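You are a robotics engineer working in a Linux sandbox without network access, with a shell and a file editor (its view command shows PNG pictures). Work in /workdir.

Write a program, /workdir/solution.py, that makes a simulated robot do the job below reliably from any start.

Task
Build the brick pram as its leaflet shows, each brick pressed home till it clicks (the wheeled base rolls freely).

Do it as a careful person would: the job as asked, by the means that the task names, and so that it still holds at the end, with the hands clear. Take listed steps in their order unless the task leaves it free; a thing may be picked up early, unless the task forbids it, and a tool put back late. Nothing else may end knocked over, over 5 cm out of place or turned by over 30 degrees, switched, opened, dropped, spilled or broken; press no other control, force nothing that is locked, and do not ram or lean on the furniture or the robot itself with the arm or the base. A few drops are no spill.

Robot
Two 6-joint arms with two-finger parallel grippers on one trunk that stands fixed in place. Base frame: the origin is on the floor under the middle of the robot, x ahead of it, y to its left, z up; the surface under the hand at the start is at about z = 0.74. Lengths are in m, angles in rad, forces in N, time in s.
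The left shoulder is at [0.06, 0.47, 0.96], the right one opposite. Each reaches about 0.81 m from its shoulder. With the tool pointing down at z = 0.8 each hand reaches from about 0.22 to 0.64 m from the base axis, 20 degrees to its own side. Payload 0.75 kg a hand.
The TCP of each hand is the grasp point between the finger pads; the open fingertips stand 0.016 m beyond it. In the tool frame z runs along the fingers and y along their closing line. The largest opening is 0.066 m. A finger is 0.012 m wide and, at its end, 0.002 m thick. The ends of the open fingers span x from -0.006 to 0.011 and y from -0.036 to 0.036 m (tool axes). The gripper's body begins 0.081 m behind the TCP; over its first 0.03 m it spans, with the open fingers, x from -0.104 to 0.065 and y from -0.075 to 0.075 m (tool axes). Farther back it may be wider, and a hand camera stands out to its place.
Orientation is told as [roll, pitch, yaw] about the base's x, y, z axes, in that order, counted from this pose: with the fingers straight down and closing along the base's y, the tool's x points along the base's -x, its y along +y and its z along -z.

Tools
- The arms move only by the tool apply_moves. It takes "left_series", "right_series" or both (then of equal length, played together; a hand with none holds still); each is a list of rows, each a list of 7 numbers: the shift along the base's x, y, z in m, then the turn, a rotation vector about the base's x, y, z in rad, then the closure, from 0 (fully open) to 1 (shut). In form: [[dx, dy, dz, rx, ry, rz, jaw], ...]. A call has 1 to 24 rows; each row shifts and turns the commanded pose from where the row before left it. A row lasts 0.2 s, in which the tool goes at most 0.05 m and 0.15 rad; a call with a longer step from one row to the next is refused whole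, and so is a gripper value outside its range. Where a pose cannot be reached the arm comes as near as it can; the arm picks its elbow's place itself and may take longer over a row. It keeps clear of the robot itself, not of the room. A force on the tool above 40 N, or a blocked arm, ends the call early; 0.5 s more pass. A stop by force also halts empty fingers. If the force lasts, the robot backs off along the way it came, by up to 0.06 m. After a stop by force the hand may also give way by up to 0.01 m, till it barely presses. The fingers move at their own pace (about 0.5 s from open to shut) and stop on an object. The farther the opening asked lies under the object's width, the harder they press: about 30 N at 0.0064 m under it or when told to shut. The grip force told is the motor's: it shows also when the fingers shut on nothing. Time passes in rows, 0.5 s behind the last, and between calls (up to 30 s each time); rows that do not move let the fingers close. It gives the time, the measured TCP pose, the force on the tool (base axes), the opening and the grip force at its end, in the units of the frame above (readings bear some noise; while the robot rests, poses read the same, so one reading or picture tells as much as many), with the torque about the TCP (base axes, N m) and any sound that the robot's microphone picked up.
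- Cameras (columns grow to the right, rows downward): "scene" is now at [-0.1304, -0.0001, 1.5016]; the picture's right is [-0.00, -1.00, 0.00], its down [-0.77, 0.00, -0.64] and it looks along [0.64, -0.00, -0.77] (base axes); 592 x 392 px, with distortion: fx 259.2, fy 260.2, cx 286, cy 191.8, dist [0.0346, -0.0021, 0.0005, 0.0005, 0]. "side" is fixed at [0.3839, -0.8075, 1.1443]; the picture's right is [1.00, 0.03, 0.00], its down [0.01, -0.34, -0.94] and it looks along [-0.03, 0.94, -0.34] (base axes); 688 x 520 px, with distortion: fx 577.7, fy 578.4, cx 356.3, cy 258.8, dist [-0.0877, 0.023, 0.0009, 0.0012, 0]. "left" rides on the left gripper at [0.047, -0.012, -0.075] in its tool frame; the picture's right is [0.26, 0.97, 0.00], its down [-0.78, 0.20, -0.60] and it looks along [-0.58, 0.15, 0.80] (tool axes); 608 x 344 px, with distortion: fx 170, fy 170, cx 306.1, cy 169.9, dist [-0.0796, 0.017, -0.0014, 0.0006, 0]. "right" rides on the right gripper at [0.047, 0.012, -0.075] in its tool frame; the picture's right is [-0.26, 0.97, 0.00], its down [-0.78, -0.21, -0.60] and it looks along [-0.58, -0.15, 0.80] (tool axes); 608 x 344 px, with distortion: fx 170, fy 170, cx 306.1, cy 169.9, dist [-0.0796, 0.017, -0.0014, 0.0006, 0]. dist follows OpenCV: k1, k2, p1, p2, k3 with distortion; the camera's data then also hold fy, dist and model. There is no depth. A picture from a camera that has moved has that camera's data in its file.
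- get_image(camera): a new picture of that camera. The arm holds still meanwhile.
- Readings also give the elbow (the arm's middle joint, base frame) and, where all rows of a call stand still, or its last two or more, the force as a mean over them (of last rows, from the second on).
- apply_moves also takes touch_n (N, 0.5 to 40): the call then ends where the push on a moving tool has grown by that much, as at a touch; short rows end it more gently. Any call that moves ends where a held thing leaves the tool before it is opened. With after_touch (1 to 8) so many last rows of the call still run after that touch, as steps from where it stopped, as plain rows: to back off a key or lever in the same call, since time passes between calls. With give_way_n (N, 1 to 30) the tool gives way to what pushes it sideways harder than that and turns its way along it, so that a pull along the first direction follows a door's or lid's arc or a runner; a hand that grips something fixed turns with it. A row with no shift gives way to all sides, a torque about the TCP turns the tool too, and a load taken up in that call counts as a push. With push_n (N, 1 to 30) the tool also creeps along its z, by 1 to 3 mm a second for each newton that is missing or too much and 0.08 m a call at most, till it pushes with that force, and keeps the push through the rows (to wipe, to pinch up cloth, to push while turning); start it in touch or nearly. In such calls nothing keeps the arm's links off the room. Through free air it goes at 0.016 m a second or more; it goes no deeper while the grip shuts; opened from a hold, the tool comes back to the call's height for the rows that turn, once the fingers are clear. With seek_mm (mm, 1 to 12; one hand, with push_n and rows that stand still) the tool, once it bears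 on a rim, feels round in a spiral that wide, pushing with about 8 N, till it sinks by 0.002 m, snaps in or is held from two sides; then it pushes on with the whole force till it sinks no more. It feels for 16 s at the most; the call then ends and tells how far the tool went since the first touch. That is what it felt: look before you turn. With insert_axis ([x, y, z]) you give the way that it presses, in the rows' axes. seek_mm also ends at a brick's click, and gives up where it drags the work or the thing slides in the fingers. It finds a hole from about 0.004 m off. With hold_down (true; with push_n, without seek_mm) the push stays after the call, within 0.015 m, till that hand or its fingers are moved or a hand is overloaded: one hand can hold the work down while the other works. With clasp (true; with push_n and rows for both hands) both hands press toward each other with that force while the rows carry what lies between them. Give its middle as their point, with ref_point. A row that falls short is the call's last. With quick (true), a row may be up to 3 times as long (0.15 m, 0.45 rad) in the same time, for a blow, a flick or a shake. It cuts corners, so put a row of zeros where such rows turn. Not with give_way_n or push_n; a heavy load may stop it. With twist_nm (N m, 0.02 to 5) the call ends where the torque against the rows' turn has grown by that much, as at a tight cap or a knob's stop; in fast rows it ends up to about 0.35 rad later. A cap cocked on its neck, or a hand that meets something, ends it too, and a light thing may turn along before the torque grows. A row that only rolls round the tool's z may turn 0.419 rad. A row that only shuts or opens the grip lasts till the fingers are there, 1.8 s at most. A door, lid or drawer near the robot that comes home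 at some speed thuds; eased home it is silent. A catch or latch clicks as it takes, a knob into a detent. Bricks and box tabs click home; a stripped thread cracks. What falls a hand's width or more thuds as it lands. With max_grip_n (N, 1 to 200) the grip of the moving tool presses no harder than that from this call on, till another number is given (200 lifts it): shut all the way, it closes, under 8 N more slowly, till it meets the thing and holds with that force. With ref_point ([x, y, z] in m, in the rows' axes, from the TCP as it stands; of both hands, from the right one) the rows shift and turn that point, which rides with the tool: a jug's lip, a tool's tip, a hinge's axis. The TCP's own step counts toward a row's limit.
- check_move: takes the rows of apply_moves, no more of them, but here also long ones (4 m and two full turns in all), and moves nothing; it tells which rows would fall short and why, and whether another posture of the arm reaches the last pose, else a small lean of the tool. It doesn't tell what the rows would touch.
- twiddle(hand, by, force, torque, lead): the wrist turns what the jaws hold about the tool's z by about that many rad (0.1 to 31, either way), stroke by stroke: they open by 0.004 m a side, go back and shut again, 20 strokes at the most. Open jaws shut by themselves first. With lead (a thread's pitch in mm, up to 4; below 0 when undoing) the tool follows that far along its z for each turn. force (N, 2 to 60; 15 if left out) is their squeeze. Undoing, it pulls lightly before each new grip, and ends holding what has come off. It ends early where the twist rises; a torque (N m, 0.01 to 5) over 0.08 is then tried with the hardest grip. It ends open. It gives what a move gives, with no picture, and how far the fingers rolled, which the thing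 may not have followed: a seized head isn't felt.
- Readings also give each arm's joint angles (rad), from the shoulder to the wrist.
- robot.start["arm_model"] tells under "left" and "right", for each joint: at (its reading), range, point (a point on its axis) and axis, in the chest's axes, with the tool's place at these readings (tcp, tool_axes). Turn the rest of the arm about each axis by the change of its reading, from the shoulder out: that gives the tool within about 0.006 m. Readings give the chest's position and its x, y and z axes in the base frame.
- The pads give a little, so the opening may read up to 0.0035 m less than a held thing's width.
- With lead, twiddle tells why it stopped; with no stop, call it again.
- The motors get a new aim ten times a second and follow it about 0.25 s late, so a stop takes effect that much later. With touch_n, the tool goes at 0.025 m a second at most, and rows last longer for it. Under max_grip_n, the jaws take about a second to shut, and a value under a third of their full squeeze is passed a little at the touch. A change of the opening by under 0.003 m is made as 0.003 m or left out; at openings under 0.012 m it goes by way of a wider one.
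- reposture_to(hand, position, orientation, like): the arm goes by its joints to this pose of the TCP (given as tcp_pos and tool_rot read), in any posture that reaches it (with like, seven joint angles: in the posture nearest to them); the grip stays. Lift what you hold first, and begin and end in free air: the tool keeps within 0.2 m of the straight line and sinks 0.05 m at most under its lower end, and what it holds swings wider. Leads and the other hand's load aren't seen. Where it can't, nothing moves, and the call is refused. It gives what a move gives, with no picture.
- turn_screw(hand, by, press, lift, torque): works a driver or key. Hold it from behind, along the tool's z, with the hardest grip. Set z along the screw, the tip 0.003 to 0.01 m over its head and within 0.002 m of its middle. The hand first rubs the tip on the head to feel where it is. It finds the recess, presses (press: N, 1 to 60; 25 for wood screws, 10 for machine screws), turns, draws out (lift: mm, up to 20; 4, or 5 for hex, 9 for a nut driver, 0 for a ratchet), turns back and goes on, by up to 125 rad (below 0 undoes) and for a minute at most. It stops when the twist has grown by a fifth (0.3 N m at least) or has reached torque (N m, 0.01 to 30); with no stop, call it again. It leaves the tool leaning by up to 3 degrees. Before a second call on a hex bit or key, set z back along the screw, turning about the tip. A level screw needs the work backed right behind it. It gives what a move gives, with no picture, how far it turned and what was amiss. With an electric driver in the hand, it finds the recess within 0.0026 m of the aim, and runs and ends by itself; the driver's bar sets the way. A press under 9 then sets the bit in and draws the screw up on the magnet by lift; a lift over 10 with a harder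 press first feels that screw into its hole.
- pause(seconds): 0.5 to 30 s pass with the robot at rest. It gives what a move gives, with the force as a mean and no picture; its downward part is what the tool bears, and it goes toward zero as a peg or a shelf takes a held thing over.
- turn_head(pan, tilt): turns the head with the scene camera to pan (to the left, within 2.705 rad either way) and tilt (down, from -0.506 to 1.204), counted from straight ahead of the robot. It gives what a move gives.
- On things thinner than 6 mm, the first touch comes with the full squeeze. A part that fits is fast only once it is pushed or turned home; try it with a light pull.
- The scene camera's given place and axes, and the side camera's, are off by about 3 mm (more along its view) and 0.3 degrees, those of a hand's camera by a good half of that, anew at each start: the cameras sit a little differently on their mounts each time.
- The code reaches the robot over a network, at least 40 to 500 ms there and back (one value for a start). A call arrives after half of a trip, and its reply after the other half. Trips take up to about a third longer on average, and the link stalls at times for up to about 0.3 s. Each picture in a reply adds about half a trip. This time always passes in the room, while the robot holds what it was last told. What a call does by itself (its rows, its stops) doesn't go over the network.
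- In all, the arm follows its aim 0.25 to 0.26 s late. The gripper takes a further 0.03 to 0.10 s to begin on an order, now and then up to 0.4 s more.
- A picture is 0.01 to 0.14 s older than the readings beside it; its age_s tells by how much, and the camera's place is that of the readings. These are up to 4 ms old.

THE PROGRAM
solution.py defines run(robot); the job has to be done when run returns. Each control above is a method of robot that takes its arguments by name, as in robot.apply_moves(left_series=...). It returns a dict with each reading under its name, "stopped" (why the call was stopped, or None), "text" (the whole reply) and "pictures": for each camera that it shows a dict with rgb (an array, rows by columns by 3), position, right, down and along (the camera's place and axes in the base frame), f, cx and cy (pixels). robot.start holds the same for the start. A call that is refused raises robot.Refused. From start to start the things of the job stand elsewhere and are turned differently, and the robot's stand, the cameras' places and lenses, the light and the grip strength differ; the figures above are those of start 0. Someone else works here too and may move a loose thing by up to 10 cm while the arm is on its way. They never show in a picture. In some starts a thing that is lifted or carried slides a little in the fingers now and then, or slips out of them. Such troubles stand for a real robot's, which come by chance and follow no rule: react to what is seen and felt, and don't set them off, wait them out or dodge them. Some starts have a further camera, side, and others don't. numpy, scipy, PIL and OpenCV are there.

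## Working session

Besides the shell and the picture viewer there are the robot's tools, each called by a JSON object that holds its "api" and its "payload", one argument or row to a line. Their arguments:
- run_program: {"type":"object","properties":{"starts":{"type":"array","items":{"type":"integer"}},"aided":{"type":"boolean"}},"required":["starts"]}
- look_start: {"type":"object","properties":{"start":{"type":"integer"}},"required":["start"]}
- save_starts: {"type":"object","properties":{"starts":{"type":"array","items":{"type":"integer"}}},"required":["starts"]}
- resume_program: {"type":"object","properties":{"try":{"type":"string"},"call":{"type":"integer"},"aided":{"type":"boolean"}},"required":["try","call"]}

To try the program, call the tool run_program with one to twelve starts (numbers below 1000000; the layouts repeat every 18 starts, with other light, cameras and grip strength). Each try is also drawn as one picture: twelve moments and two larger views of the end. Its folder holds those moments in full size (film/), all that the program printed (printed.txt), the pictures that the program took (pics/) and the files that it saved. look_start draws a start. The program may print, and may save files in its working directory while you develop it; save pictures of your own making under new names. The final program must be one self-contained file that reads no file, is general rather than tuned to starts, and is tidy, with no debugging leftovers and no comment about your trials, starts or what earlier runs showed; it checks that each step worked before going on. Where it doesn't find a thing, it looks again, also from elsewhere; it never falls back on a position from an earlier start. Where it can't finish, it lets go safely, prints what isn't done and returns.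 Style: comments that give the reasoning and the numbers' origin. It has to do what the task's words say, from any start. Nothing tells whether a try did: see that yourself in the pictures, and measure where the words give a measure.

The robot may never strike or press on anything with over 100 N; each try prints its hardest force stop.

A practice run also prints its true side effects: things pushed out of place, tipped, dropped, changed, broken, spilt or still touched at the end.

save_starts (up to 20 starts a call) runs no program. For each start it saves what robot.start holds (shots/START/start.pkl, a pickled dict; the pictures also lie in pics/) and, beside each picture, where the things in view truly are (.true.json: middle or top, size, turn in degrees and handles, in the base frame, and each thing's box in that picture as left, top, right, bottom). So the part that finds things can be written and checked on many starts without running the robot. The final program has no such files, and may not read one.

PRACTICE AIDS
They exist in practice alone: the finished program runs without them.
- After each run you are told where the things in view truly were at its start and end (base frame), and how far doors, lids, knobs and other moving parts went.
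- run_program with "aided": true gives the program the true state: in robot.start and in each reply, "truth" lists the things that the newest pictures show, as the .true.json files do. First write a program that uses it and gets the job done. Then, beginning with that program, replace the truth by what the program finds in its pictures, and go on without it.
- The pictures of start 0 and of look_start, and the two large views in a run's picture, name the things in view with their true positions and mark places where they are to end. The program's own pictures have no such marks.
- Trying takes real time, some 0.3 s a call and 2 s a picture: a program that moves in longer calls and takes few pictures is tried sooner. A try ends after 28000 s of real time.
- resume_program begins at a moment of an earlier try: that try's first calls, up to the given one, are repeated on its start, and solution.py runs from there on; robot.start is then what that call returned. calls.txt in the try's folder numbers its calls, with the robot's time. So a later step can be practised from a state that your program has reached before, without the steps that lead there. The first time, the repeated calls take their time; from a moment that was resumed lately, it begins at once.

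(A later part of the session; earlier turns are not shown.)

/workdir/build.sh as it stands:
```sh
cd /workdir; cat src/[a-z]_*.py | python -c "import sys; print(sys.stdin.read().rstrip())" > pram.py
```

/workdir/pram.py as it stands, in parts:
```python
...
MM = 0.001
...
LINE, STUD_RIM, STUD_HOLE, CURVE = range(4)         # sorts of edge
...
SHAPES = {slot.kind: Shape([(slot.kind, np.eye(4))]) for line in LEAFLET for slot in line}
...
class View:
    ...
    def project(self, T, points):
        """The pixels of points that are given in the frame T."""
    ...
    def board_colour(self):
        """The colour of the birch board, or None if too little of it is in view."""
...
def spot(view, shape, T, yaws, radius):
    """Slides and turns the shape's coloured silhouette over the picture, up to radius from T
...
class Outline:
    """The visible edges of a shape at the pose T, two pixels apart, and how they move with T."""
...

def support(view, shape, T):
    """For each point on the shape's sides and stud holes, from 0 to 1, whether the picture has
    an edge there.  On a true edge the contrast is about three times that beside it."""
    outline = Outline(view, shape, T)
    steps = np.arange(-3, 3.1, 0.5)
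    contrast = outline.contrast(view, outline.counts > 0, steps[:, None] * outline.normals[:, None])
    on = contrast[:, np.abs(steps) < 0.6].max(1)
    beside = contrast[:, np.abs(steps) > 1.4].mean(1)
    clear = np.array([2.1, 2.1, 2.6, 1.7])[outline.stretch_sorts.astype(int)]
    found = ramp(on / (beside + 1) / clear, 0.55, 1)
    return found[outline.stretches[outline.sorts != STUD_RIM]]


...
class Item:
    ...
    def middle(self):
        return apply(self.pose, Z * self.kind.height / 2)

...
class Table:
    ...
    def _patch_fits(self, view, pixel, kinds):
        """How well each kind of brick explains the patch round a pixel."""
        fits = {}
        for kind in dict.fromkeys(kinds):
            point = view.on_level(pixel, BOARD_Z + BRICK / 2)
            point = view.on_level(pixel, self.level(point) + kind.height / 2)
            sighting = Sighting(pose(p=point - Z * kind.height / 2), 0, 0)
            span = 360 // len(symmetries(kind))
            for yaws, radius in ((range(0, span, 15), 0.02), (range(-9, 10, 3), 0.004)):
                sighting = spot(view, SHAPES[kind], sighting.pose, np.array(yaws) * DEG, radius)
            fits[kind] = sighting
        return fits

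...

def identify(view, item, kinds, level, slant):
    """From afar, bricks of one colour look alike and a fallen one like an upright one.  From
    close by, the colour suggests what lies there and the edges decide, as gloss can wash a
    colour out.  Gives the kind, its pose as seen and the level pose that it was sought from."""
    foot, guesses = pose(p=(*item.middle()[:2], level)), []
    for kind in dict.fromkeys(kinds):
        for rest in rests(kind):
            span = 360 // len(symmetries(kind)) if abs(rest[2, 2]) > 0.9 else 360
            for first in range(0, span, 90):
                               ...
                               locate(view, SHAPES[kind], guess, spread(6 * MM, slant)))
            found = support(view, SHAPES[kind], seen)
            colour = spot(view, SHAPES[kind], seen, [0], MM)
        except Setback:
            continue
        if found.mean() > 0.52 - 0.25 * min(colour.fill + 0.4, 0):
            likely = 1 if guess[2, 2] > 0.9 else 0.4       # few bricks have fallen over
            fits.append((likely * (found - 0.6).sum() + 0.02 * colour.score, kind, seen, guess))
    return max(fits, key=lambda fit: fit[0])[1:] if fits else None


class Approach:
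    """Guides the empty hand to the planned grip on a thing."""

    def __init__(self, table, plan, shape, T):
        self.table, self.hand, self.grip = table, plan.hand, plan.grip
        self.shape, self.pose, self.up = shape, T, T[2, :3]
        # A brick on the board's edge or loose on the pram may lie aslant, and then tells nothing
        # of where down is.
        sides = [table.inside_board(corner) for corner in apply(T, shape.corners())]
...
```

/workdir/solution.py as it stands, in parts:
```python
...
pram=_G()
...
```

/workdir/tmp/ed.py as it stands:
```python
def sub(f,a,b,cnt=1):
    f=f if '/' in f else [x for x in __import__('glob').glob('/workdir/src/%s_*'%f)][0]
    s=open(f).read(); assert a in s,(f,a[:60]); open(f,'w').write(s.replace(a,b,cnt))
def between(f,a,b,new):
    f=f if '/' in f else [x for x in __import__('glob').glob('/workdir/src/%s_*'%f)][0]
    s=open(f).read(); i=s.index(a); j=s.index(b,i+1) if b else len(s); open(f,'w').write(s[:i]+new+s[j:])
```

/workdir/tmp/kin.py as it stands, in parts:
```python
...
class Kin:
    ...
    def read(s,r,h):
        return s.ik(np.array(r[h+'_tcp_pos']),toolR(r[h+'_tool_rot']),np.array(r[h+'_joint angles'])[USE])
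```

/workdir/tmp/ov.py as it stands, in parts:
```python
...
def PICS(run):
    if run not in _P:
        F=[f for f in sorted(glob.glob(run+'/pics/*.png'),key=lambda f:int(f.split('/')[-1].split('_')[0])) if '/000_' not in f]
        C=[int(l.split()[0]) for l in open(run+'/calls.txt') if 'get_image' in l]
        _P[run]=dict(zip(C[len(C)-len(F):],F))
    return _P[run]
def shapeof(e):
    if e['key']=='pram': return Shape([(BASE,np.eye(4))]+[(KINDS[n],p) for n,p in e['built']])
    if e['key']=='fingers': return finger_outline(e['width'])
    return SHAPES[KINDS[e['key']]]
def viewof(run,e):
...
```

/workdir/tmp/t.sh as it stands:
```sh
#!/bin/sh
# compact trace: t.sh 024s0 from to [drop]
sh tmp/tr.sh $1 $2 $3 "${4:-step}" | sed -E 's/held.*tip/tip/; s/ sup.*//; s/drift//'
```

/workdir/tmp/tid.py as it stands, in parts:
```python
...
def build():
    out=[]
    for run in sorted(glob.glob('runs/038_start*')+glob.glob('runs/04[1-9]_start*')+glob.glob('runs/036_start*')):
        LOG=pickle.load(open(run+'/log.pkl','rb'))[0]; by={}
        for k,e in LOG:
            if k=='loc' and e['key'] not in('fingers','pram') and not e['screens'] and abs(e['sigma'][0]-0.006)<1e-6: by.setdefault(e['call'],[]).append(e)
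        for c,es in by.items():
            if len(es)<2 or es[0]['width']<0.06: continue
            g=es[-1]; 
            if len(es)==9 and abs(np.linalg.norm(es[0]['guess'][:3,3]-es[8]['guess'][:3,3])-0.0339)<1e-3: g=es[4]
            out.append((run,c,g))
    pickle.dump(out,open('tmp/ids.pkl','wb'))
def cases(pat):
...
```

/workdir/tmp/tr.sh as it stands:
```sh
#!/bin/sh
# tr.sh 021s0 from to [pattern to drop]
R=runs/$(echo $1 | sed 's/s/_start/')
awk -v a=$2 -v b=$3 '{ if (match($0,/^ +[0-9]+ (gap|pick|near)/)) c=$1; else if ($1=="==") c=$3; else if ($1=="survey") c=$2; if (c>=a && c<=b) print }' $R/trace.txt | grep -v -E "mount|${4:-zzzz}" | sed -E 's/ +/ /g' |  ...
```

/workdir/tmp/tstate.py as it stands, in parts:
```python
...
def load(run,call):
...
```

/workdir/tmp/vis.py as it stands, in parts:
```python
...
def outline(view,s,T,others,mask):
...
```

```bash
cd /workdir; sh tmp/t.sh 044s56 876 1100 'step|urge|mount|pick' | cut -c1-150 | head -110
```

```text
 survey 876 2 / 2 [418.22 -11.64]
== call 876 real 2180s: left yellow 1x4 -> [40. 0. 57.6] tilt 35 camside [ 0.1 -0.8] stretch 533
 878 near entry 12.6 level True lean [ 1.82 -4.54 0.05] bias [-1.72 -5.85 -4.8 ]
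 891 gap 5.75 -3.23 41.66 -0.14 1.42 -0.89 load -1.7 tip 0.0 -0.0
 893 gap -0.78 -1.14 17.84 0.37 0.16 -0.32 load -1.3 tip -0.0 0.0
 895 gap 0.91 1.38 6.92 0.05 0.66 -0.33 load 1.0 tip 0.0 -0.0
 900 gap -0.26 0.57 10.19 0.56 0.60 -0.07 load -1.3 tip -0.0 -0.0
 903 gap -0.77 2.20 7.40 0.34 0.11 0.43 load -2.5 tip 0.0 0.0
 905 gap 0.20 1.40 8.45 0.23 -0.09 0.16 load -0.2 tip -0.0 -0.0
 line_up -> True
 sink 3.5 swing 0.0
 910 gap -0.61 1.41 4.47 0.10 0.27 0.71 load 4.7 tip 0.1 0.0
 912 gap -0.46 0.49 4.39 0.25 0.46 0.51 load 3.3 tip -0.0 -0.2
 914 gap -0.39 -0.77 4.20 0.05 0.40 0.51 load 3.6 tip 0.0 -0.3
 916 gap -0.42 -0.87 4.27 0.19 0.46 0.41 load 5.1 tip -0.0 -0.1
 slide -> False
 919 gap 2.50 -3.18 10.63 -0.19 -0.10 0.35 load -0.3 tip -0.0 -0.1
 lift -> True
 924 gap 1.06 1.10 8.94 0.33 -0.39 0.24 load -0.6 tip -0.0 -0.0
 926 gap 0.00 1.76 6.86 0.60 0.14 0.39 load 1.5 tip 0.0 -0.0
 line_up -> True
 sink 1.7 swing 0.0
 932 gap -0.13 1.13 4.49 0.45 0.14 0.23 load 5.9 tip 0.0 0.1
 934 gap -0.19 1.06 4.44 0.31 0.24 0.49 load 6.0 tip 0.2 0.1
 936 gap -0.64 -0.92 3.89 0.45 0.36 0.48 load 5.8 tip 0.1 0.0
 slide -> True
 push 3 read 6.4  0.1 -0.0 -0.1
 938 gap -0.65 -0.95 3.98 0.47 0.17 0.48 load 6.4 tip 0.1 0.1
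 press -> False
 !! 939 apply_moves ['heard: pop']
 941 gap -1.15 -1.24 7.72 0.22 -0.41 0.48 load -1.0 tip -0.0 0.4
 lift -> True
 943 gap 0.78 1.02 8.50 0.02 0.15 0.25 load 0.3 tip 0.0 0.0
 945 gap -0.45 2.29 7.68 0.48 0.49 0.14 load -0.6 tip -0.0 -0.0
 line_up -> True
 sink 2.4 swing 0.0
 950 gap 0.35 2.24 4.60 0.41 0.33 0.27 load 5.8 tip 0.0 0.5
 952 gap 0.16 2.15 4.59 0.41 0.04 0.44 load 5.7 tip 0.0 0.9
 954 gap 0.46 0.67 4.48 0.08 0.68 0.48 load 7.3 tip 0.5 0.1
 956 gap 0.10 -0.92 4.42 0.25 0.46 0.48 load 8.2 tip 0.2 0.3
 slide -> False
 959 gap 1.76 -1.59 8.00 0.12 0.08 0.42 load -2.5 tip 0.1 0.3
 lift -> True
 963 gap -0.80 1.84 6.85 0.45 0.21 0.09 load 1.5 tip 0.0 0.0
 line_up -> True
 sink 1.6 swing 0.0
 968 gap -0.91 1.98 4.57 0.39 0.15 0.10 load 4.6 tip 0.0 -0.1
 970 gap -0.87 1.70 4.42 0.26 -0.03 0.15 load 4.7 tip 0.1 0.5
 972 gap -0.77 0.94 4.23 0.05 -0.44 0.22 load 6.6 tip 0.3 0.8
 974 gap -0.90 -0.70 3.73 0.50 0.05 0.28 load 5.1 tip 0.1 -0.2
 slide -> True
 !! 975 apply_moves ['heard: click']
 push 3 read 8.1  -0.2 0.1 -0.3
 976 gap -0.62 -0.43 3.77 0.64 0.06 0.25 load 7.7 tip 0.0 -0.1
 press -> True
 survey 983 2 / 2 [404.99 -13.24]
== call 983 real 2404s: right wheeled base -> [40. 0. 57.6] tilt -26 camside [ 0. -0.9] stretch 532
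 985 near entry 0.0 level True lean [ 1.49 -0.6 -0.02] bias [ 0.22 -2.22 1.63]
 986 find_brick 0.16 -0.20 3.13 0.33 0.37 -0.02
 sink 3.0 swing 0.0
 push 4 read 1.9  -2.7 -2.7 -7.0
 1011 find_brick 0.22 -0.28 2.14 0.80 14.88 -0.34
 survey 1015 2 / 2 [381.61 -16.12]
== call 1015 real 2462s: right yellow 1x4 -> [40. 0. 57.6] tilt 20 camside [-0.1 0.9] stretch 522
 1016 near entry 12.6 level False lean [ 1.26 -0.74 -0.02] bias [25. 1.52 1.42]
 1027 gap 1.71 0.23 6.90 0.55 13.80 0.20 load -1.5 tip -0.4 0.1
 lift -> True
 1031 gap 0.72 1.00 42.87 -1.32 -1.23 0.29 load 0.8 tip -0.4 0.1
 1033 gap 0.30 0.20 18.95 0.35 1.29 -0.05 load 1.4 tip -0.0 0.0
 1035 gap 1.54 -0.94 11.20 -0.46 -1.27 0.02 load 1.9 tip 0.0 -0.0
 survey 1050 1 / 2 [372.31 -17.4 ]
== call 1050 real 2533s: right wheeled base -> None tilt 20 camside [0.9 0. ] stretch 540
 1053 near entry 10.0 level False lean [ 0.72 -0.79 -0.01] bias [0.94 0. 2.1 ]
 sink 7.0 swing 0.0
 survey 1078 1 / 2 [409.66 -0.24]
 survey 1091 1 / 2 [409.66 -0.24]
== call 1091 real 2626s: left wheeled base -> [40. 0. 57.6] tilt -26 camside [-0. 0.9] stretch 539
 1093 near entry 0.0 level True lean [ 2.43 -5.66 0.04] bias [-3.59 -3.89 -6.53]
 1094 find_brick None
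 survey 1100 1 / 2 [409.66 -0.24]
```

```bash
cd /workdir; sh tmp/t.sh 044s56 985 1012 'mount|xxx' | cut -c1-150 | grep -v step | head -40; sh tmp/t.sh 044s56 1035 1050 'step' | cut -c1-150; rm -f tmp/a.png; python3 - <<'EOF'
import sys; sys.path.insert(0,'/workdir/tmp')
from ov import *
P=PICS('runs/044_start56'); print([(c,P[c].split('_')[-1]) for c in P if 995<c<1092])
EOF
cat tmp/show.py
```

```text
 985 near entry 0.0 level True lean [ 1.49 -0.6 -0.02] bias [ 0.22 -2.22 1.63]
 986 find_brick 0.16 -0.20 3.13 0.33 0.37 -0.02
 989 pick 1.22 -0.08 8.66 0.02 -0.12 -0.42 lean 1.0 -0.9
 991 pick 0.25 0.98 6.35 0.34 0.09 -0.05 lean 1.0 -0.9
 sink 3.0 swing 0.0
 urge 1 2.0
 urge 1 2.0
 urge 1 2.0
 urge 1 2.0
 urge 1 2.0
 urge 1 2.0
 urge 1 2.0
 urge 1 2.0
 urge 1 2.0
 urge 1 2.0
 urge 1 2.0
 urge 1 2.0
 urge 1 2.0
 urge 1 2.0
 push 4 read 1.9  -2.7 -2.7 -7.0
 1011 find_brick 0.22 -0.28 2.14 0.80 14.88 -0.34
 1035 gap 1.54 -0.94 11.20 -0.46 -1.27 0.02 load 1.9 tip 0.0 -0.0
 survey 1050 1 / 2 [372.31 -17.4 ]
== call 1050 real 2533s: right wheeled base -> None tilt 20 camside [0.9 0. ] stretch 540
[(1011, 'right.png'), (1015, 'scene.png'), (1017, 'right.png'), (1019, 'right.png'), (1022, 'right.png'), (1027, 'right.png'), (1029, 'right.png'), (1031, 'right.png'), (1033, 'right.png'), (1035, 'right.png'), (1050, 'scene.png'), (1054, 'right.png'), (1056, 'right.png'), (1059, 'right.png'), (1061, 'right.png'), (1063, 'right.png'), (1078, 'scene.png'), (1080, 'left.png'), (1082, 'left.png'), (1086, 'right.png'), (1088, 'right.png'), (1091, 'scene.png')]
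"""show.py RUN:call RUN:call ... -> sheet of raw pictures"""
import sys; sys.path.insert(0,'/workdir/tmp')
from ov import *
ims=[]
for a in sys.argv[1:]:
    r,c=a.split(':'); run=glob.glob('runs/%s'%r.replace('s','_start'))[0]; m=PICS(run); c=min(m,key=lambda k:abs(k-int(c)))
    im=cv2.resize(cv2.imread(m[c]),(760,430)); cv2.putText(im,'%s:%d'%(r,c),(5,20),0,0.6,(0,255,255),2); ims.append(im)
if len(ims)%2: ims.append(ims[0]*0)
cv2.imwrite('tmp/a.png',np.vstack([np.hstack(ims[i:i+2]) for i in range(0,len(ims),2)]))
```

```bash
cd /workdir; python3 tmp/show.py 044s56:991 044s56:1011 044s56:1035 044s56:1054 044s56:1082 044s56:1088; grep -A18 "^1035 " runs/044_start56/calls.txt | cut -c1-120
```

```text
1035 1408.4 s get_image
1036 1409.7 s apply_moves
1037 1411.1 s apply_moves
1038 1412.3 s apply_moves
1039 1414.0 s apply_moves
1040 1417.8 s apply_moves
1041 1419.0 s apply_moves
1042 1420.0 s apply_moves
1043 1420.9 s apply_moves
1044 1422.1 s apply_moves
1045 1424.3 s apply_moves
1046 1425.7 s apply_moves
1047 1427.6 s apply_moves
1048 1431.2 s apply_moves
1049 1432.3 s reposture_to
1050 1432.6 s get_image
1051 1435.0 s apply_moves
1052 1440.5 s apply_moves
1053 1441.7 s apply_moves
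```

View /workdir/tmp/a.png

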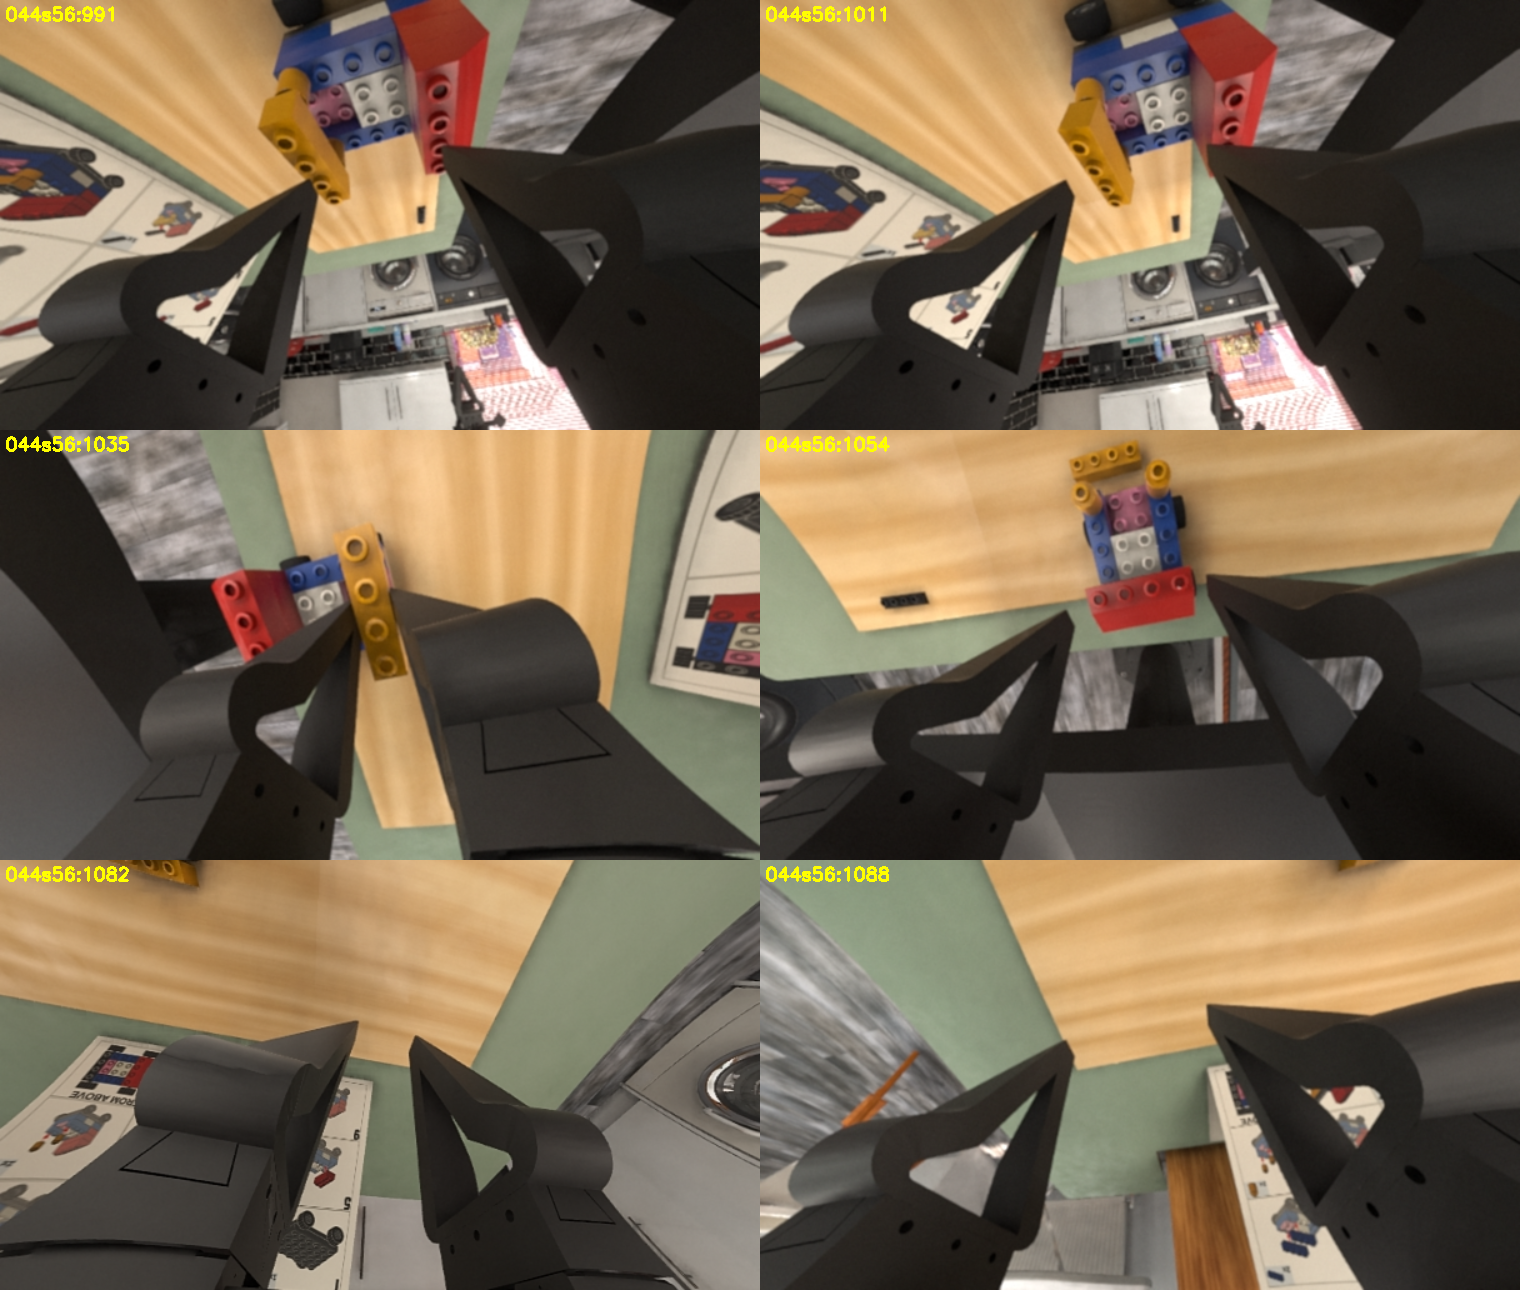

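```bash
cd /workdir; sh tmp/t.sh 044s61 570 830 'step|urge|mount|gap|sink|push|->  ' | cut -c1-150 | grep -v "line_up\|slide\|lift\|press" | head -60; python3 - <<'EOF'
import sys; sys.path.insert(0,'/workdir/tmp')
from ov import *
P=PICS('runs/044_start61'); print([(c,P[c].split('_')[-1][:-4]) for c in P if 675<c<790])
EOF
```

```text
 survey 572 4 / 4 [366.02 -7.28]
== call 572 real 1530s: right yellow round -> [ 40. -24. 38.4] tilt 12 camside [-0. 1.] stretch 531
 573 near entry 12.6 level True lean [ 0.04 -2.36 0.01] bias [-9.89 16.67 2.47]
 576 pick -4.45 -2.10 20.71 0.58 -1.21 -0.24 lean 1.2 -3.1
 579 pick 0.93 0.07 20.09 -0.59 0.29 -0.07 lean 1.2 -3.1
 survey 589 3 / 4 [366.02 -7.28]
== call 589 real 1549s: left yellow round -> [40. 24. 38.4] tilt 12 camside [ 0. -1.] stretch 547
 591 near entry 12.6 level True lean [ 1.06 -5.47 0.06] bias [-8.09 -4.86 -5.07]
 survey 603 3 / 4 [366.02 -7.28]
== call 603 real 1569s: left yellow round -> [40. 24. 38.4] tilt 12 camside [ 0. -1.] stretch 547
 605 near entry 12.6 level True lean [ 1.06 -5.47 0.06] bias [-8.09 -4.86 -5.07]
 608 pick 2.73 2.70 20.85 -0.22 1.16 -0.19 lean -1.7 -5.1
 610 pick -0.55 -0.69 20.43 0.76 -1.91 -0.19 lean -1.7 -5.1
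 613 pick 0.82 0.98 -0.38 1.06 2.60 0.09 lean -1.7 -5.1
 !! 662 apply_moves ['heard: click']
 survey 670 2 / 3 [351.44 -5.98]
== call 676 real 1703s: right yellow round -> [ 40. -24. 38.4] tilt -26 camside [ 0. -0.9] stretch 506
 678 near entry 12.6 level True lean [ 1.15 -3.06 -0.01] bias [-12.48 3.74 1.93]
 survey 686 2 / 3 [351.44 -5.98]
== call 692 real 1724s: left yellow round -> [ 40. -24. 38.4] tilt -26 camside [-0. 0.9] stretch 540
 694 near entry 12.6 level True lean [ 2.06 -4.62 0.02] bias [-11.76 0.09 -4.98]
 survey 702 2 / 3 [351.44 -5.98]
== call 702 real 1738s: left yellow round -> None tilt 3 camside [1. 0.1] stretch 418
 704 near entry 12.1 level True lean [ 2.06 -4.62 0.02] bias [-11.76 0.09 -4.98]
 707 pick -2.97 0.14 20.40 -0.04 0.30 -0.27 lean 1.4 -4.7
 710 pick 1.59 1.07 -1.27 0.16 -0.97 0.47 lean 1.4 -4.7
 survey 725 2 / 3 [351.44 -5.98]
== call 737 real 1792s: right yellow round -> [ 40. -24. 38.4] tilt 12 camside [-0. 1.] stretch 538
 739 near entry 12.6 level True lean [ 1.15 -3.06 -0.01] bias [-12.48 3.74 1.93]
 survey 747 2 / 3 [351.44 -5.98]
== call 759 real 1818s: right yellow round -> [ 40. -24. 38.4] tilt 12 camside [-0. 1.] stretch 538
 761 near entry 12.6 level False lean [ 1.15 -3.06 -0.01] bias [-12.48 3.74 1.93]
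 survey 769 2 / 3 [351.44 -5.98]
== call 781 real 1846s: right yellow round -> [ 40. -24. 38.4] tilt 12 camside [-0. 1.] stretch 538
 783 near entry 12.6 level True lean [ 1.15 -3.06 -0.01] bias [-12.48 3.74 1.93]
 survey 791 2 / 3 [351.44 -5.98]
== call 803 real 1872s: right yellow round -> [ 40. -24. 38.4] tilt 12 camside [-0. 1.] stretch 538
 805 near entry 12.6 level True lean [ 1.15 -3.06 -0.01] bias [-12.48 3.74 1.93]
 survey 815 2 / 3 [351.44 -5.98]
== call 827 real 1901s: right yellow round -> [ 40. -24. 38.4] tilt 12 camside [-0. 1.] stretch 538
 829 near entry 12.6 level False lean [ 1.15 -3.06 -0.01] bias [-12.48 3.74 1.93]
[(679, 'right'), (686, 'scene'), (688, 'left'), (690, 'left'), (695, 'left'), (702, 'scene'), (705, 'left'), (707, 'left'), (710, 'left'), (725, 'scene'), (727, 'left'), (729, 'left'), (733, 'right'), (735, 'right'), (740, 'right'), (747, 'scene'), (749, 'left'), (751, 'left'), (755, 'right'), (757, 'right'), (762, 'right'), (769, 'scene'), (771, 'left'), (773, 'left'), (777, 'right'), (779, 'right'), (784, 'right')]
```

```bash
cd /workdir; rm -f tmp/a.png; python3 tmp/show.py 044s61:579 044s61:581 044s61:679 044s61:695 044s61:740 044s61:747; python3 - <<'EOF'
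import sys; sys.path.insert(0,'/workdir/tmp')
from ov import *
P=PICS('runs/044_start61'); print([(c,P[c].split('_')[-1][:-4]) for c in P if 570<c<606])
EOF
```

```text
[(572, 'scene'), (574, 'right'), (576, 'right'), (579, 'right'), (582, 'right'), (589, 'scene'), (592, 'left'), (594, 'left'), (596, 'left'), (603, 'scene')]
```

View /workdir/tmp/a.png

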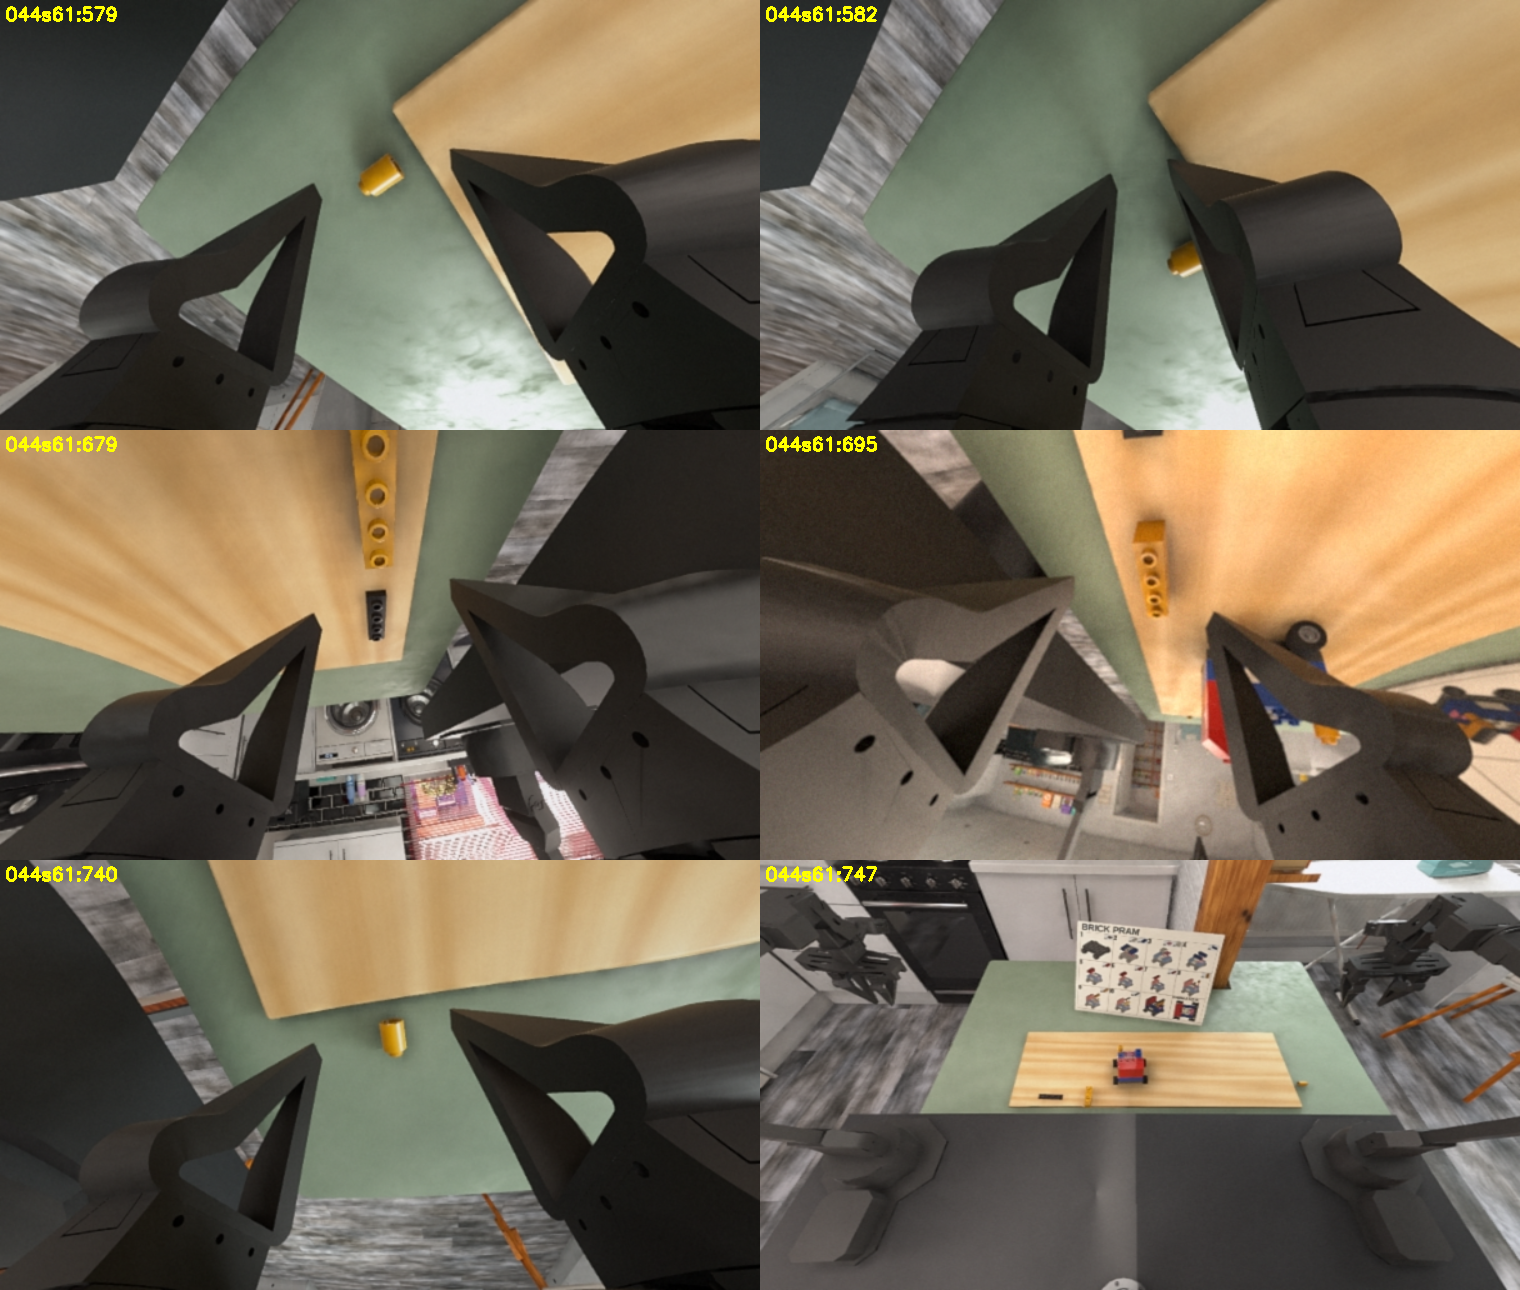

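```bash
cd /workdir; sed -i "s/glob.glob('runs\/04\[1-9\]_start\*')/glob.glob('runs\/04[1-9]_start*')/" tmp/tid.py; python3 tmp/tid.py build; cat > tmp/tround.py <<'EOF'
import sys; sys.path.insert(0,'/workdir/tmp')
from tid import *
import pram
src=open('/workdir/pram.py').read()
i=src.index('def identify('); j=src.index('class Approach')
code=src[i:j].replace("    return max(fits, key=lambda fit: fit[0])[1:] if fits else None","    return fits")
exec(code,pram.__dict__)
for run,c,v,item,kinds,level,slant in cases('yellow'):
    fits=pram.identify(v,item,kinds,level,slant); best={}
    for sc,k,T,g in fits:
        key=(k.name[-5:],'up' if g[2,2]>0.9 else 'ly')
        if key not in best or sc>best[key][0]: best[key]=(sc,k,T,g)
    if not any(k[0]=='round' for k in best): continue
    o=[]
    for key,(sc,k,T,g) in sorted(best.items(),key=lambda kv:-kv[1][0])[:2]:
        f=support(v,SHAPES[k],T); col=spot(v,SHAPES[k],T,[0],MM)
        o.append('%s-%s %5.1f n%d s%.2f f%.2f/%d t%d'%(*key,sc,len(f),f.mean(),col.fill,col.score,np.degrees(np.arccos(np.clip(T[2,:3]@g[2,:3],-1,1)))))
    print(run[5:8]+run[14:],c,' | '.join(o),flush=True)
EOF
python3 tmp/tround.py > tmp/tround.txt; grep -c . tmp/tround.txt; grep "round-ly" tmp/tround.txt | cut -c1-130
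```

```text
98
03616 1258 round-up  27.7 n70 s0.84 f0.81/554 t1 | round-ly  13.8 n69 s0.71 f0.78/543 t1
0362 1297 round-up  33.9 n68 s0.96 f0.74/488 t2 | round-ly  11.5 n68 s0.67 f0.71/476 t3
0362 1365 round-up  27.0 n64 s0.87 f0.91/479 t1 | round-ly  13.8 n62 s0.79 f0.93/456 t0
0367 1739 round-ly  16.1 n62 s0.89 f0.85/446 t0
0367 1748 round-ly  13.5 n62 s0.79 f0.89/442 t0
03820 636 round-up  34.8 n68 s0.94 f0.87/587 t1 | round-ly  15.0 n68 s0.73 f0.84/574 t0
03820 689 round-up  28.9 n66 s0.87 f0.96/570 t2 | round-ly  12.0 n65 s0.64 f0.93/550 t1
03822 695 round-up  25.4 n65 s0.89 f0.95/332 t0 | round-ly   3.2 n61 s0.54 f0.52/239 t0
03822 755 round-up  14.7 n66 s0.76 f0.65/216 t1 | round-ly   3.2 n37 s0.73 f0.32/60 t0
03822 793 w 1x4-ly   6.4 n65 s0.73 f0.35/152 t2 | round-ly   4.1 n37 s0.74 f0.61/101 t1
03825 688 round-up  13.8 n63 s0.78 f0.41/113 t1 | round-ly   9.9 n58 s0.89 f0.39/156 t0
03825 711 round-ly   5.7 n61 s0.70 f0.35/164 t0
03825 721 round-ly  13.3 n62 s0.78 f0.90/438 t0
03829 835 round-up  37.1 n72 s0.94 f0.86/649 t0 | round-ly  14.2 n70 s0.68 f0.75/602 t1
04136 640 round-up  25.7 n66 s0.89 f0.96/327 t1 | round-ly   3.8 n62 s0.54 f0.55/264 t0
04139 747 round-up  34.1 n68 s0.92 f0.96/604 t1 | round-ly  14.4 n68 s0.69 f0.94/598 t0
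04139 828 round-up  37.0 n68 s0.97 f0.90/580 t1 | round-ly  11.7 n68 s0.61 f0.86/567 t0
04143 831 round-ly  17.2 n62 s0.95 f0.86/427 t0
04143 841 round-ly  16.2 n62 s0.92 f0.87/411 t0
04143 864 round-ly  13.9 n61 s0.83 f0.88/408 t0
04143 874 round-ly  14.1 n62 s0.81 f0.89/447 t0
04143 962 round-ly  -1.3 n64 s0.60 f-0.18/-58 t3
04143 989 round-ly   8.1 n61 s0.65 f0.80/347 t0
04143 999 round-ly  21.4 n66 s0.89 f0.93/690 t1
04145 725 round-up  32.4 n74 s0.85 f0.90/684 t0 | round-ly  12.5 n69 s0.62 f0.80/600 t1
04149 1256 round-up  28.7 n66 s0.93 f0.90/335 t1 | round-ly   3.6 n57 s0.53 f0.63/256 t0
04151 639 round-up  32.2 n68 s0.91 f0.85/550 t1 | round-ly  15.2 n68 s0.76 f0.85/542 t3
04219 944 round-up  24.9 n72 s0.83 f0.92/424 t4 | round-ly   6.7 n65 s0.53 f0.77/431 t0
04228 653 round-up  34.1 n68 s0.92 f0.93/621 t0 | round-ly  12.9 n68 s0.65 f0.91/581 t0
04230 778 round-up  33.9 n70 s0.90 f0.96/639 t1 | round-ly  13.1 n69 s0.63 f0.92/616 t0
04234 675 round-up  26.8 n74 s0.80 f0.77/589 t1 | round-ly  10.4 n69 s0.55 f0.76/584 t1
04235 658 round-up  35.5 n70 s0.93 f0.87/612 t2 | round-ly  14.1 n69 s0.67 f0.89/607 t0
04238 688 round-up  23.4 n66 s0.86 f0.96/320 t2 | round-ly   3.5 n62 s0.58 f0.43/198 t1
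04338 793 round-up  22.3 n66 s0.80 f0.83/458 t1 | round-ly  12.8 n62 s0.76 f0.84/437 t0
04456 785 round-up  16.8 n72 s0.71 f0.60/446 t2 | round-ly   7.4 n69 s0.55 f0.58/435 t1
04456 831 round-up  26.1 n64 s0.88 f0.76/418 t2 | round-ly  11.2 n62 s0.71 f0.78/422 t1
04459 680 round-up  29.5 n70 s0.88 f0.76/509 t1 | round-ly  14.6 n68 s0.77 f0.77/503 t1
04459 765 round-up  28.6 n70 s0.85 f0.85/562 t1 | round-ly  13.5 n68 s0.69 f0.89/554 t1
04461 574 round-up   8.7 n66 s0.69 f0.37/132 t1 | round-ly   4.8 n62 s0.62 f0.44/211 t0
04461 695 round-ly   4.1 n56 s0.66 f0.36/140 t0 | round-up   2.2 n56 s0.54 f0.70/277 t0
04461 740 round-ly   7.0 n62 s0.72 f0.43/203 t1
04461 762 round-ly   6.6 n62 s0.71 f0.42/196 t1 | round-up   5.1 n65 s0.63 f0.42/147 t2
04461 784 round-ly   8.3 n61 s0.77 f0.47/215 t1
04461 808 round-ly  11.3 n48 s0.92 f0.65/260 t0
04461 830 round-ly  13.3 n50 s0.99 f0.55/274 t1 | round-up   1.0 n67 s0.57 f0.43/163 t2
04461 852 round-ly  15.7 n52 s0.98 f0.76/394 t0 | round-up   1.4 n62 s0.55 f0.67/237 t1
04461 874 round-ly   7.6 n61 s0.74 f0.44/205 t1
04461 896 round-ly   9.5 n61 s0.82 f0.44/205 t1 | round-up   5.2 n68 s0.63 f0.41/162 t6
04461 918 round-ly   7.0 n62 s0.71 f0.45/211 t0
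04461 940 round-ly   7.3 n62 s0.71 f0.47/223 t1
04461 964 round-ly  11.7 n46 s0.94 f0.71/272 t0
04463 800 round-up  28.5 n72 s0.81 f0.95/678 t0 | round-ly  11.3 n69 s0.54 f0.86/645 t1
04464 648 round-up  32.3 n70 s0.90 f0.86/549 t0 | round-ly  13.4 n68 s0.70 f0.90/535 t1
04464 718 round-up  29.9 n66 s0.88 f0.95/555 t1 | round-ly  14.0 n65 s0.75 f0.93/510 t0
04465 903 round-up  37.3 n74 s0.91 f0.96/723 t0 | round-ly  14.0 n68 s0.59 f0.92/707 t0
```

```bash
cd /workdir; cat > tmp/tround2.py <<'EOF'
import sys; sys.path.insert(0,'/workdir/tmp')
from tid import *
import pram
src=open('/workdir/pram.py').read()
i=src.index('def identify('); j=src.index('class Approach')
code=src[i:j].replace("    return max(fits, key=lambda fit: fit[0])[1:] if fits else None","    return fits")
exec(code,pram.__dict__)
rows=[]
for run,c,v,item,kinds,level,slant in cases('yellow'):
    if not run.endswith('044_start61') or c not in (574,740,762,695): continue
    fits=sorted(pram.identify(v,item,kinds,level,slant),key=lambda f:-f[0])[:3]
    p=v.project(np.eye(4),item.middle()); S=7; x0,y0=(p-32).astype(int); tiles=[]
    crop=lambda im:cv2.resize(im[max(y0,0):y0+64,x0:x0+64],(64*S//2*1,64*S//2*1),interpolation=cv2.INTER_CUBIC)
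    base=crop(v.image[...,::-1].astype(np.uint8)); tiles=[base.copy(),crop(np.uint8(np.repeat(v.colours['yellow'][...,None],3,2)*255))]
    for sc,k,T,g in fits:
        im=base.copy()
        for q in Outline(v,SHAPES[k],T).pixels: cv2.circle(im,tuple(np.rint((q-(x0,max(y0,0))+0.5)*3.5-0.5).astype(int)),1,(255,0,0),-1)
        cv2.putText(im,'%.1f %s'%(sc,g[2,2].round()),(3,15),0,0.5,(0,0,255),1); tiles.append(im)
    while len(tiles)<5: tiles.append(base*0)
    rows.append(np.hstack(tiles)); print(c,v.board_colour(),level,v.image[int(p[1])-3:int(p[1])+4:3,int(p[0])-3:int(p[0])+4:3].reshape(-1,3).astype(int).tolist())
cv2.imwrite('tmp/a.png',np.vstack(rows))
EOF
rm -f tmp/a.png; python3 tmp/tround2.py
```

```text
574 [203.87271  167.0824   113.952675] 0.74 [[135, 104, 41], [157, 107, 9], [172, 118, 8], [117, 95, 45], [173, 120, 13], [191, 134, 7], [111, 80, 21], [162, 111, 7], [207, 149, 14]]
695 [249.39833 183.40738 116.96635] 0.749 [[187, 109, 13], [181, 103, 9], [184, 105, 12], [187, 106, 11], [187, 105, 10], [188, 109, 13], [192, 117, 32], [202, 126, 38], [213, 136, 54]]
740 [198.62386  167.37178  119.488205] 0.74 [[86, 93, 76], [83, 89, 72], [81, 86, 71], [87, 85, 63], [89, 80, 55], [88, 72, 41], [121, 88, 35], [112, 78, 26], [117, 83, 30]]
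762 [206.1382   171.38081  119.862946] 0.74 [[94, 101, 82], [94, 102, 85], [96, 103, 85], [84, 89, 72], [83, 90, 73], [90, 97, 80], [90, 83, 60], [84, 84, 66], [83, 89, 73]]
```

View /workdir/tmp/a.png

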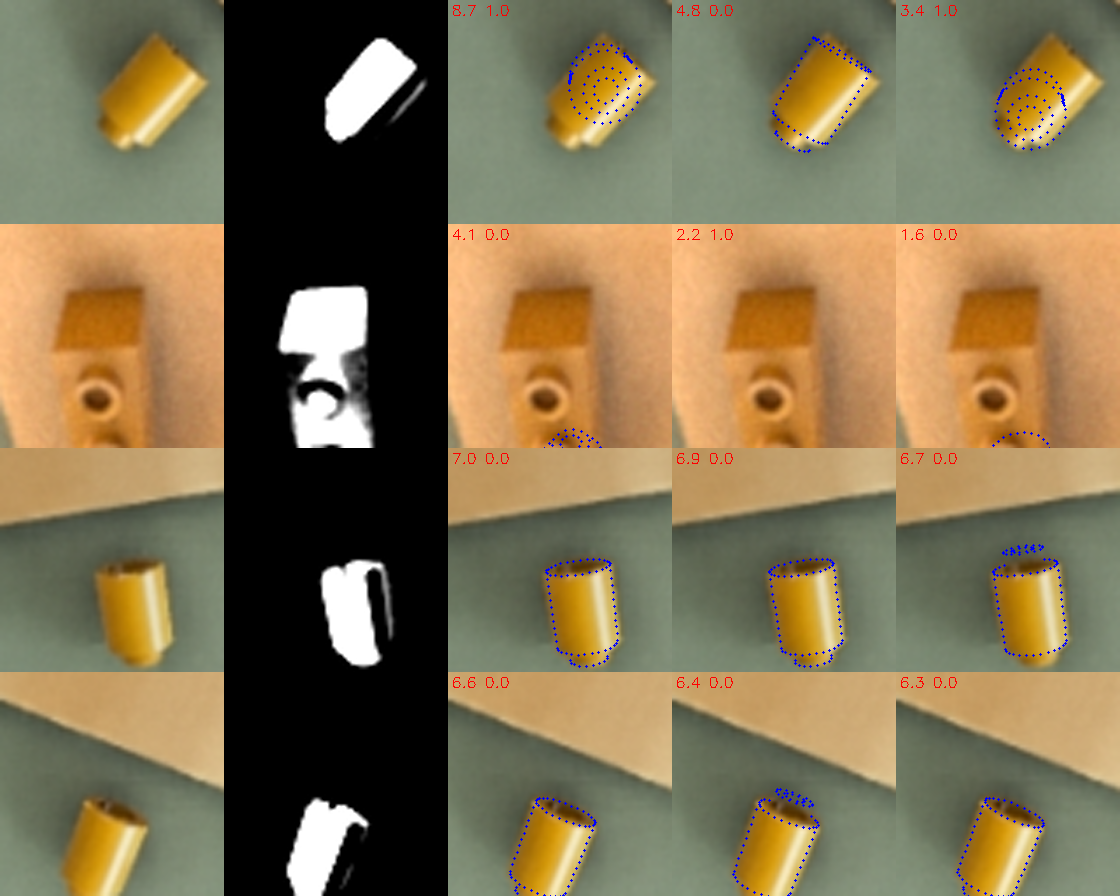

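```bash
cd /workdir; cat > tmp/e12.py <<'EOF'
import sys; sys.path.insert(0,'/workdir/tmp')
from ed import *
sub('c','''def support(view, shape, T):
    """For each point on the shape's sides and stud holes, from 0 to 1, whether the picture has
    an edge there.  On a true edge the contrast is about three times that beside it."""''','''def support(view, shape, T, sorts=(LINE, CURVE, STUD_HOLE)):
    """For each point on these sorts of the shape's edges, from 0 to 1, whether the picture has
    an edge there.  On a true edge the contrast is about three times that beside it."""''')
sub('c','''outline.stretches[outline.sorts != STUD_RIM]]''','''outline.stretches[np.isin(outline.sorts, sorts)]]''')
EOF
python3 tmp/e12.py; sh build.sh; cat > tmp/thole.py <<'EOF'
import sys; sys.path.insert(0,'/workdir/tmp')
from ov import *
res={}
for run in sorted(glob.glob('runs/04[1-4]_start*')):
    LOG=pickle.load(open(run+'/log.pkl','rb'))[0]; by={}
    for k,e in LOG:
        if k=='loc' and e['key'] not in('fingers','pram') and not e['screens'] and abs(e['sigma'][0]-0.006)<1e-6 and e['width']>0.06: by.setdefault(e['call'],[]).append(e)
    for c,es in by.items():
        e=max(es,key=lambda e:e['sup'])
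        if e['T'][2,2]<0.9 or e['sup']<0.5: continue
        h=support(viewof(run,e),shapeof(e),e['T'],(STUD_HOLE,))
        res.setdefault(e['key'],[]).append((round(float(h.mean()),2) if len(h) else -1,round(float(e['sup']),2),run[5:8]+run[14:],c))
for k,v in res.items(): print(k,len(v),sorted(v)[:7])
EOF
python3 tmp/thole.py
```

```text
blue 2x4 44 [(0.75, 0.6, '04223', 36), (0.99, 0.99, '04461', 38), (1.0, 0.83, '04461', 147), (1.0, 0.84, '04136', 135), (1.0, 0.84, '04469', 195), (1.0, 0.9, '04143', 132), (1.0, 0.92, '04464', 130)]
white 2x4 25 [(1.0, 0.98, '04219', 86), (1.0, 0.99, '04228', 82), (1.0, 1.0, '04136', 85), (1.0, 1.0, '04139', 79), (1.0, 1.0, '04140', 84), (1.0, 1.0, '04143', 78), (1.0, 1.0, '04145', 112)]
pink 2x2 plate 24 [(1.0, 0.9, '04465', 271), (1.0, 0.91, '04149', 252), (1.0, 0.92, '04145', 219), (1.0, 0.92, '04235', 212), (1.0, 0.92, '04469', 282), (1.0, 0.93, '04151', 194), (1.0, 0.93, '04234', 208)]
white 2x2 24 [(1.0, 1.0, '04136', 236), (1.0, 1.0, '04139', 295), (1.0, 1.0, '04140', 269), (1.0, 1.0, '04143', 389), (1.0, 1.0, '04145', 290), (1.0, 1.0, '04149', 309), (1.0, 1.0, '04151', 232)]
blue 1x4 37 [(1.0, 0.65, '04228', 421), (1.0, 0.66, '04228', 459), (1.0, 0.71, '04234', 297), (1.0, 0.74, '04151', 286), (1.0, 0.77, '04461', 361), (1.0, 0.78, '04151', 354), (1.0, 0.8, '04226', 428)]
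red 2x4 43 [(0.98, 0.99, '04464', 509), (0.99, 0.98, '04219', 438), (0.99, 0.98, '04461', 479), (1.0, 0.91, '04151', 537), (1.0, 0.94, '04230', 566), (1.0, 0.96, '04224', 639), (1.0, 0.97, '04136', 512)]
red slope 25 [(0.95, 0.81, '04143', 747), (1.0, 0.91, '04456', 715), (1.0, 0.93, '04459', 629), (1.0, 0.93, '04468', 684), (1.0, 0.94, '04463', 640), (1.0, 0.95, '04224', 681), (1.0, 0.95, '04234', 565)]
yellow round 58 [(0.0, 0.53, '04461', 962), (0.0, 0.64, '04136', 830), (0.29, 0.59, '04143', 820), (0.47, 0.69, '04461', 574), (1.0, 0.53, '04219', 798), (1.0, 0.64, '04224', 822), (1.0, 0.66, '04143', 822)]
yellow 1x4 33 [(0.67, 0.53, '04234', 947), (1.0, 0.59, '04234', 1020), (1.0, 0.62, '04235', 728), (1.0, 0.63, '04151', 758), (1.0, 0.65, '04234', 846), (1.0, 0.66, '04234', 912), (1.0, 0.66, '04234', 984)]
black 1x4 plate 8 [(0.56, 0.85, '04468', 943), (0.57, 0.82, '04459', 1169), (0.58, 0.87, '04455', 946), (0.99, 0.87, '04140', 982), (1.0, 1.0, '04139', 963), (1.0, 1.0, '04143', 1339), (1.0, 1.0, '04151', 842)]
```

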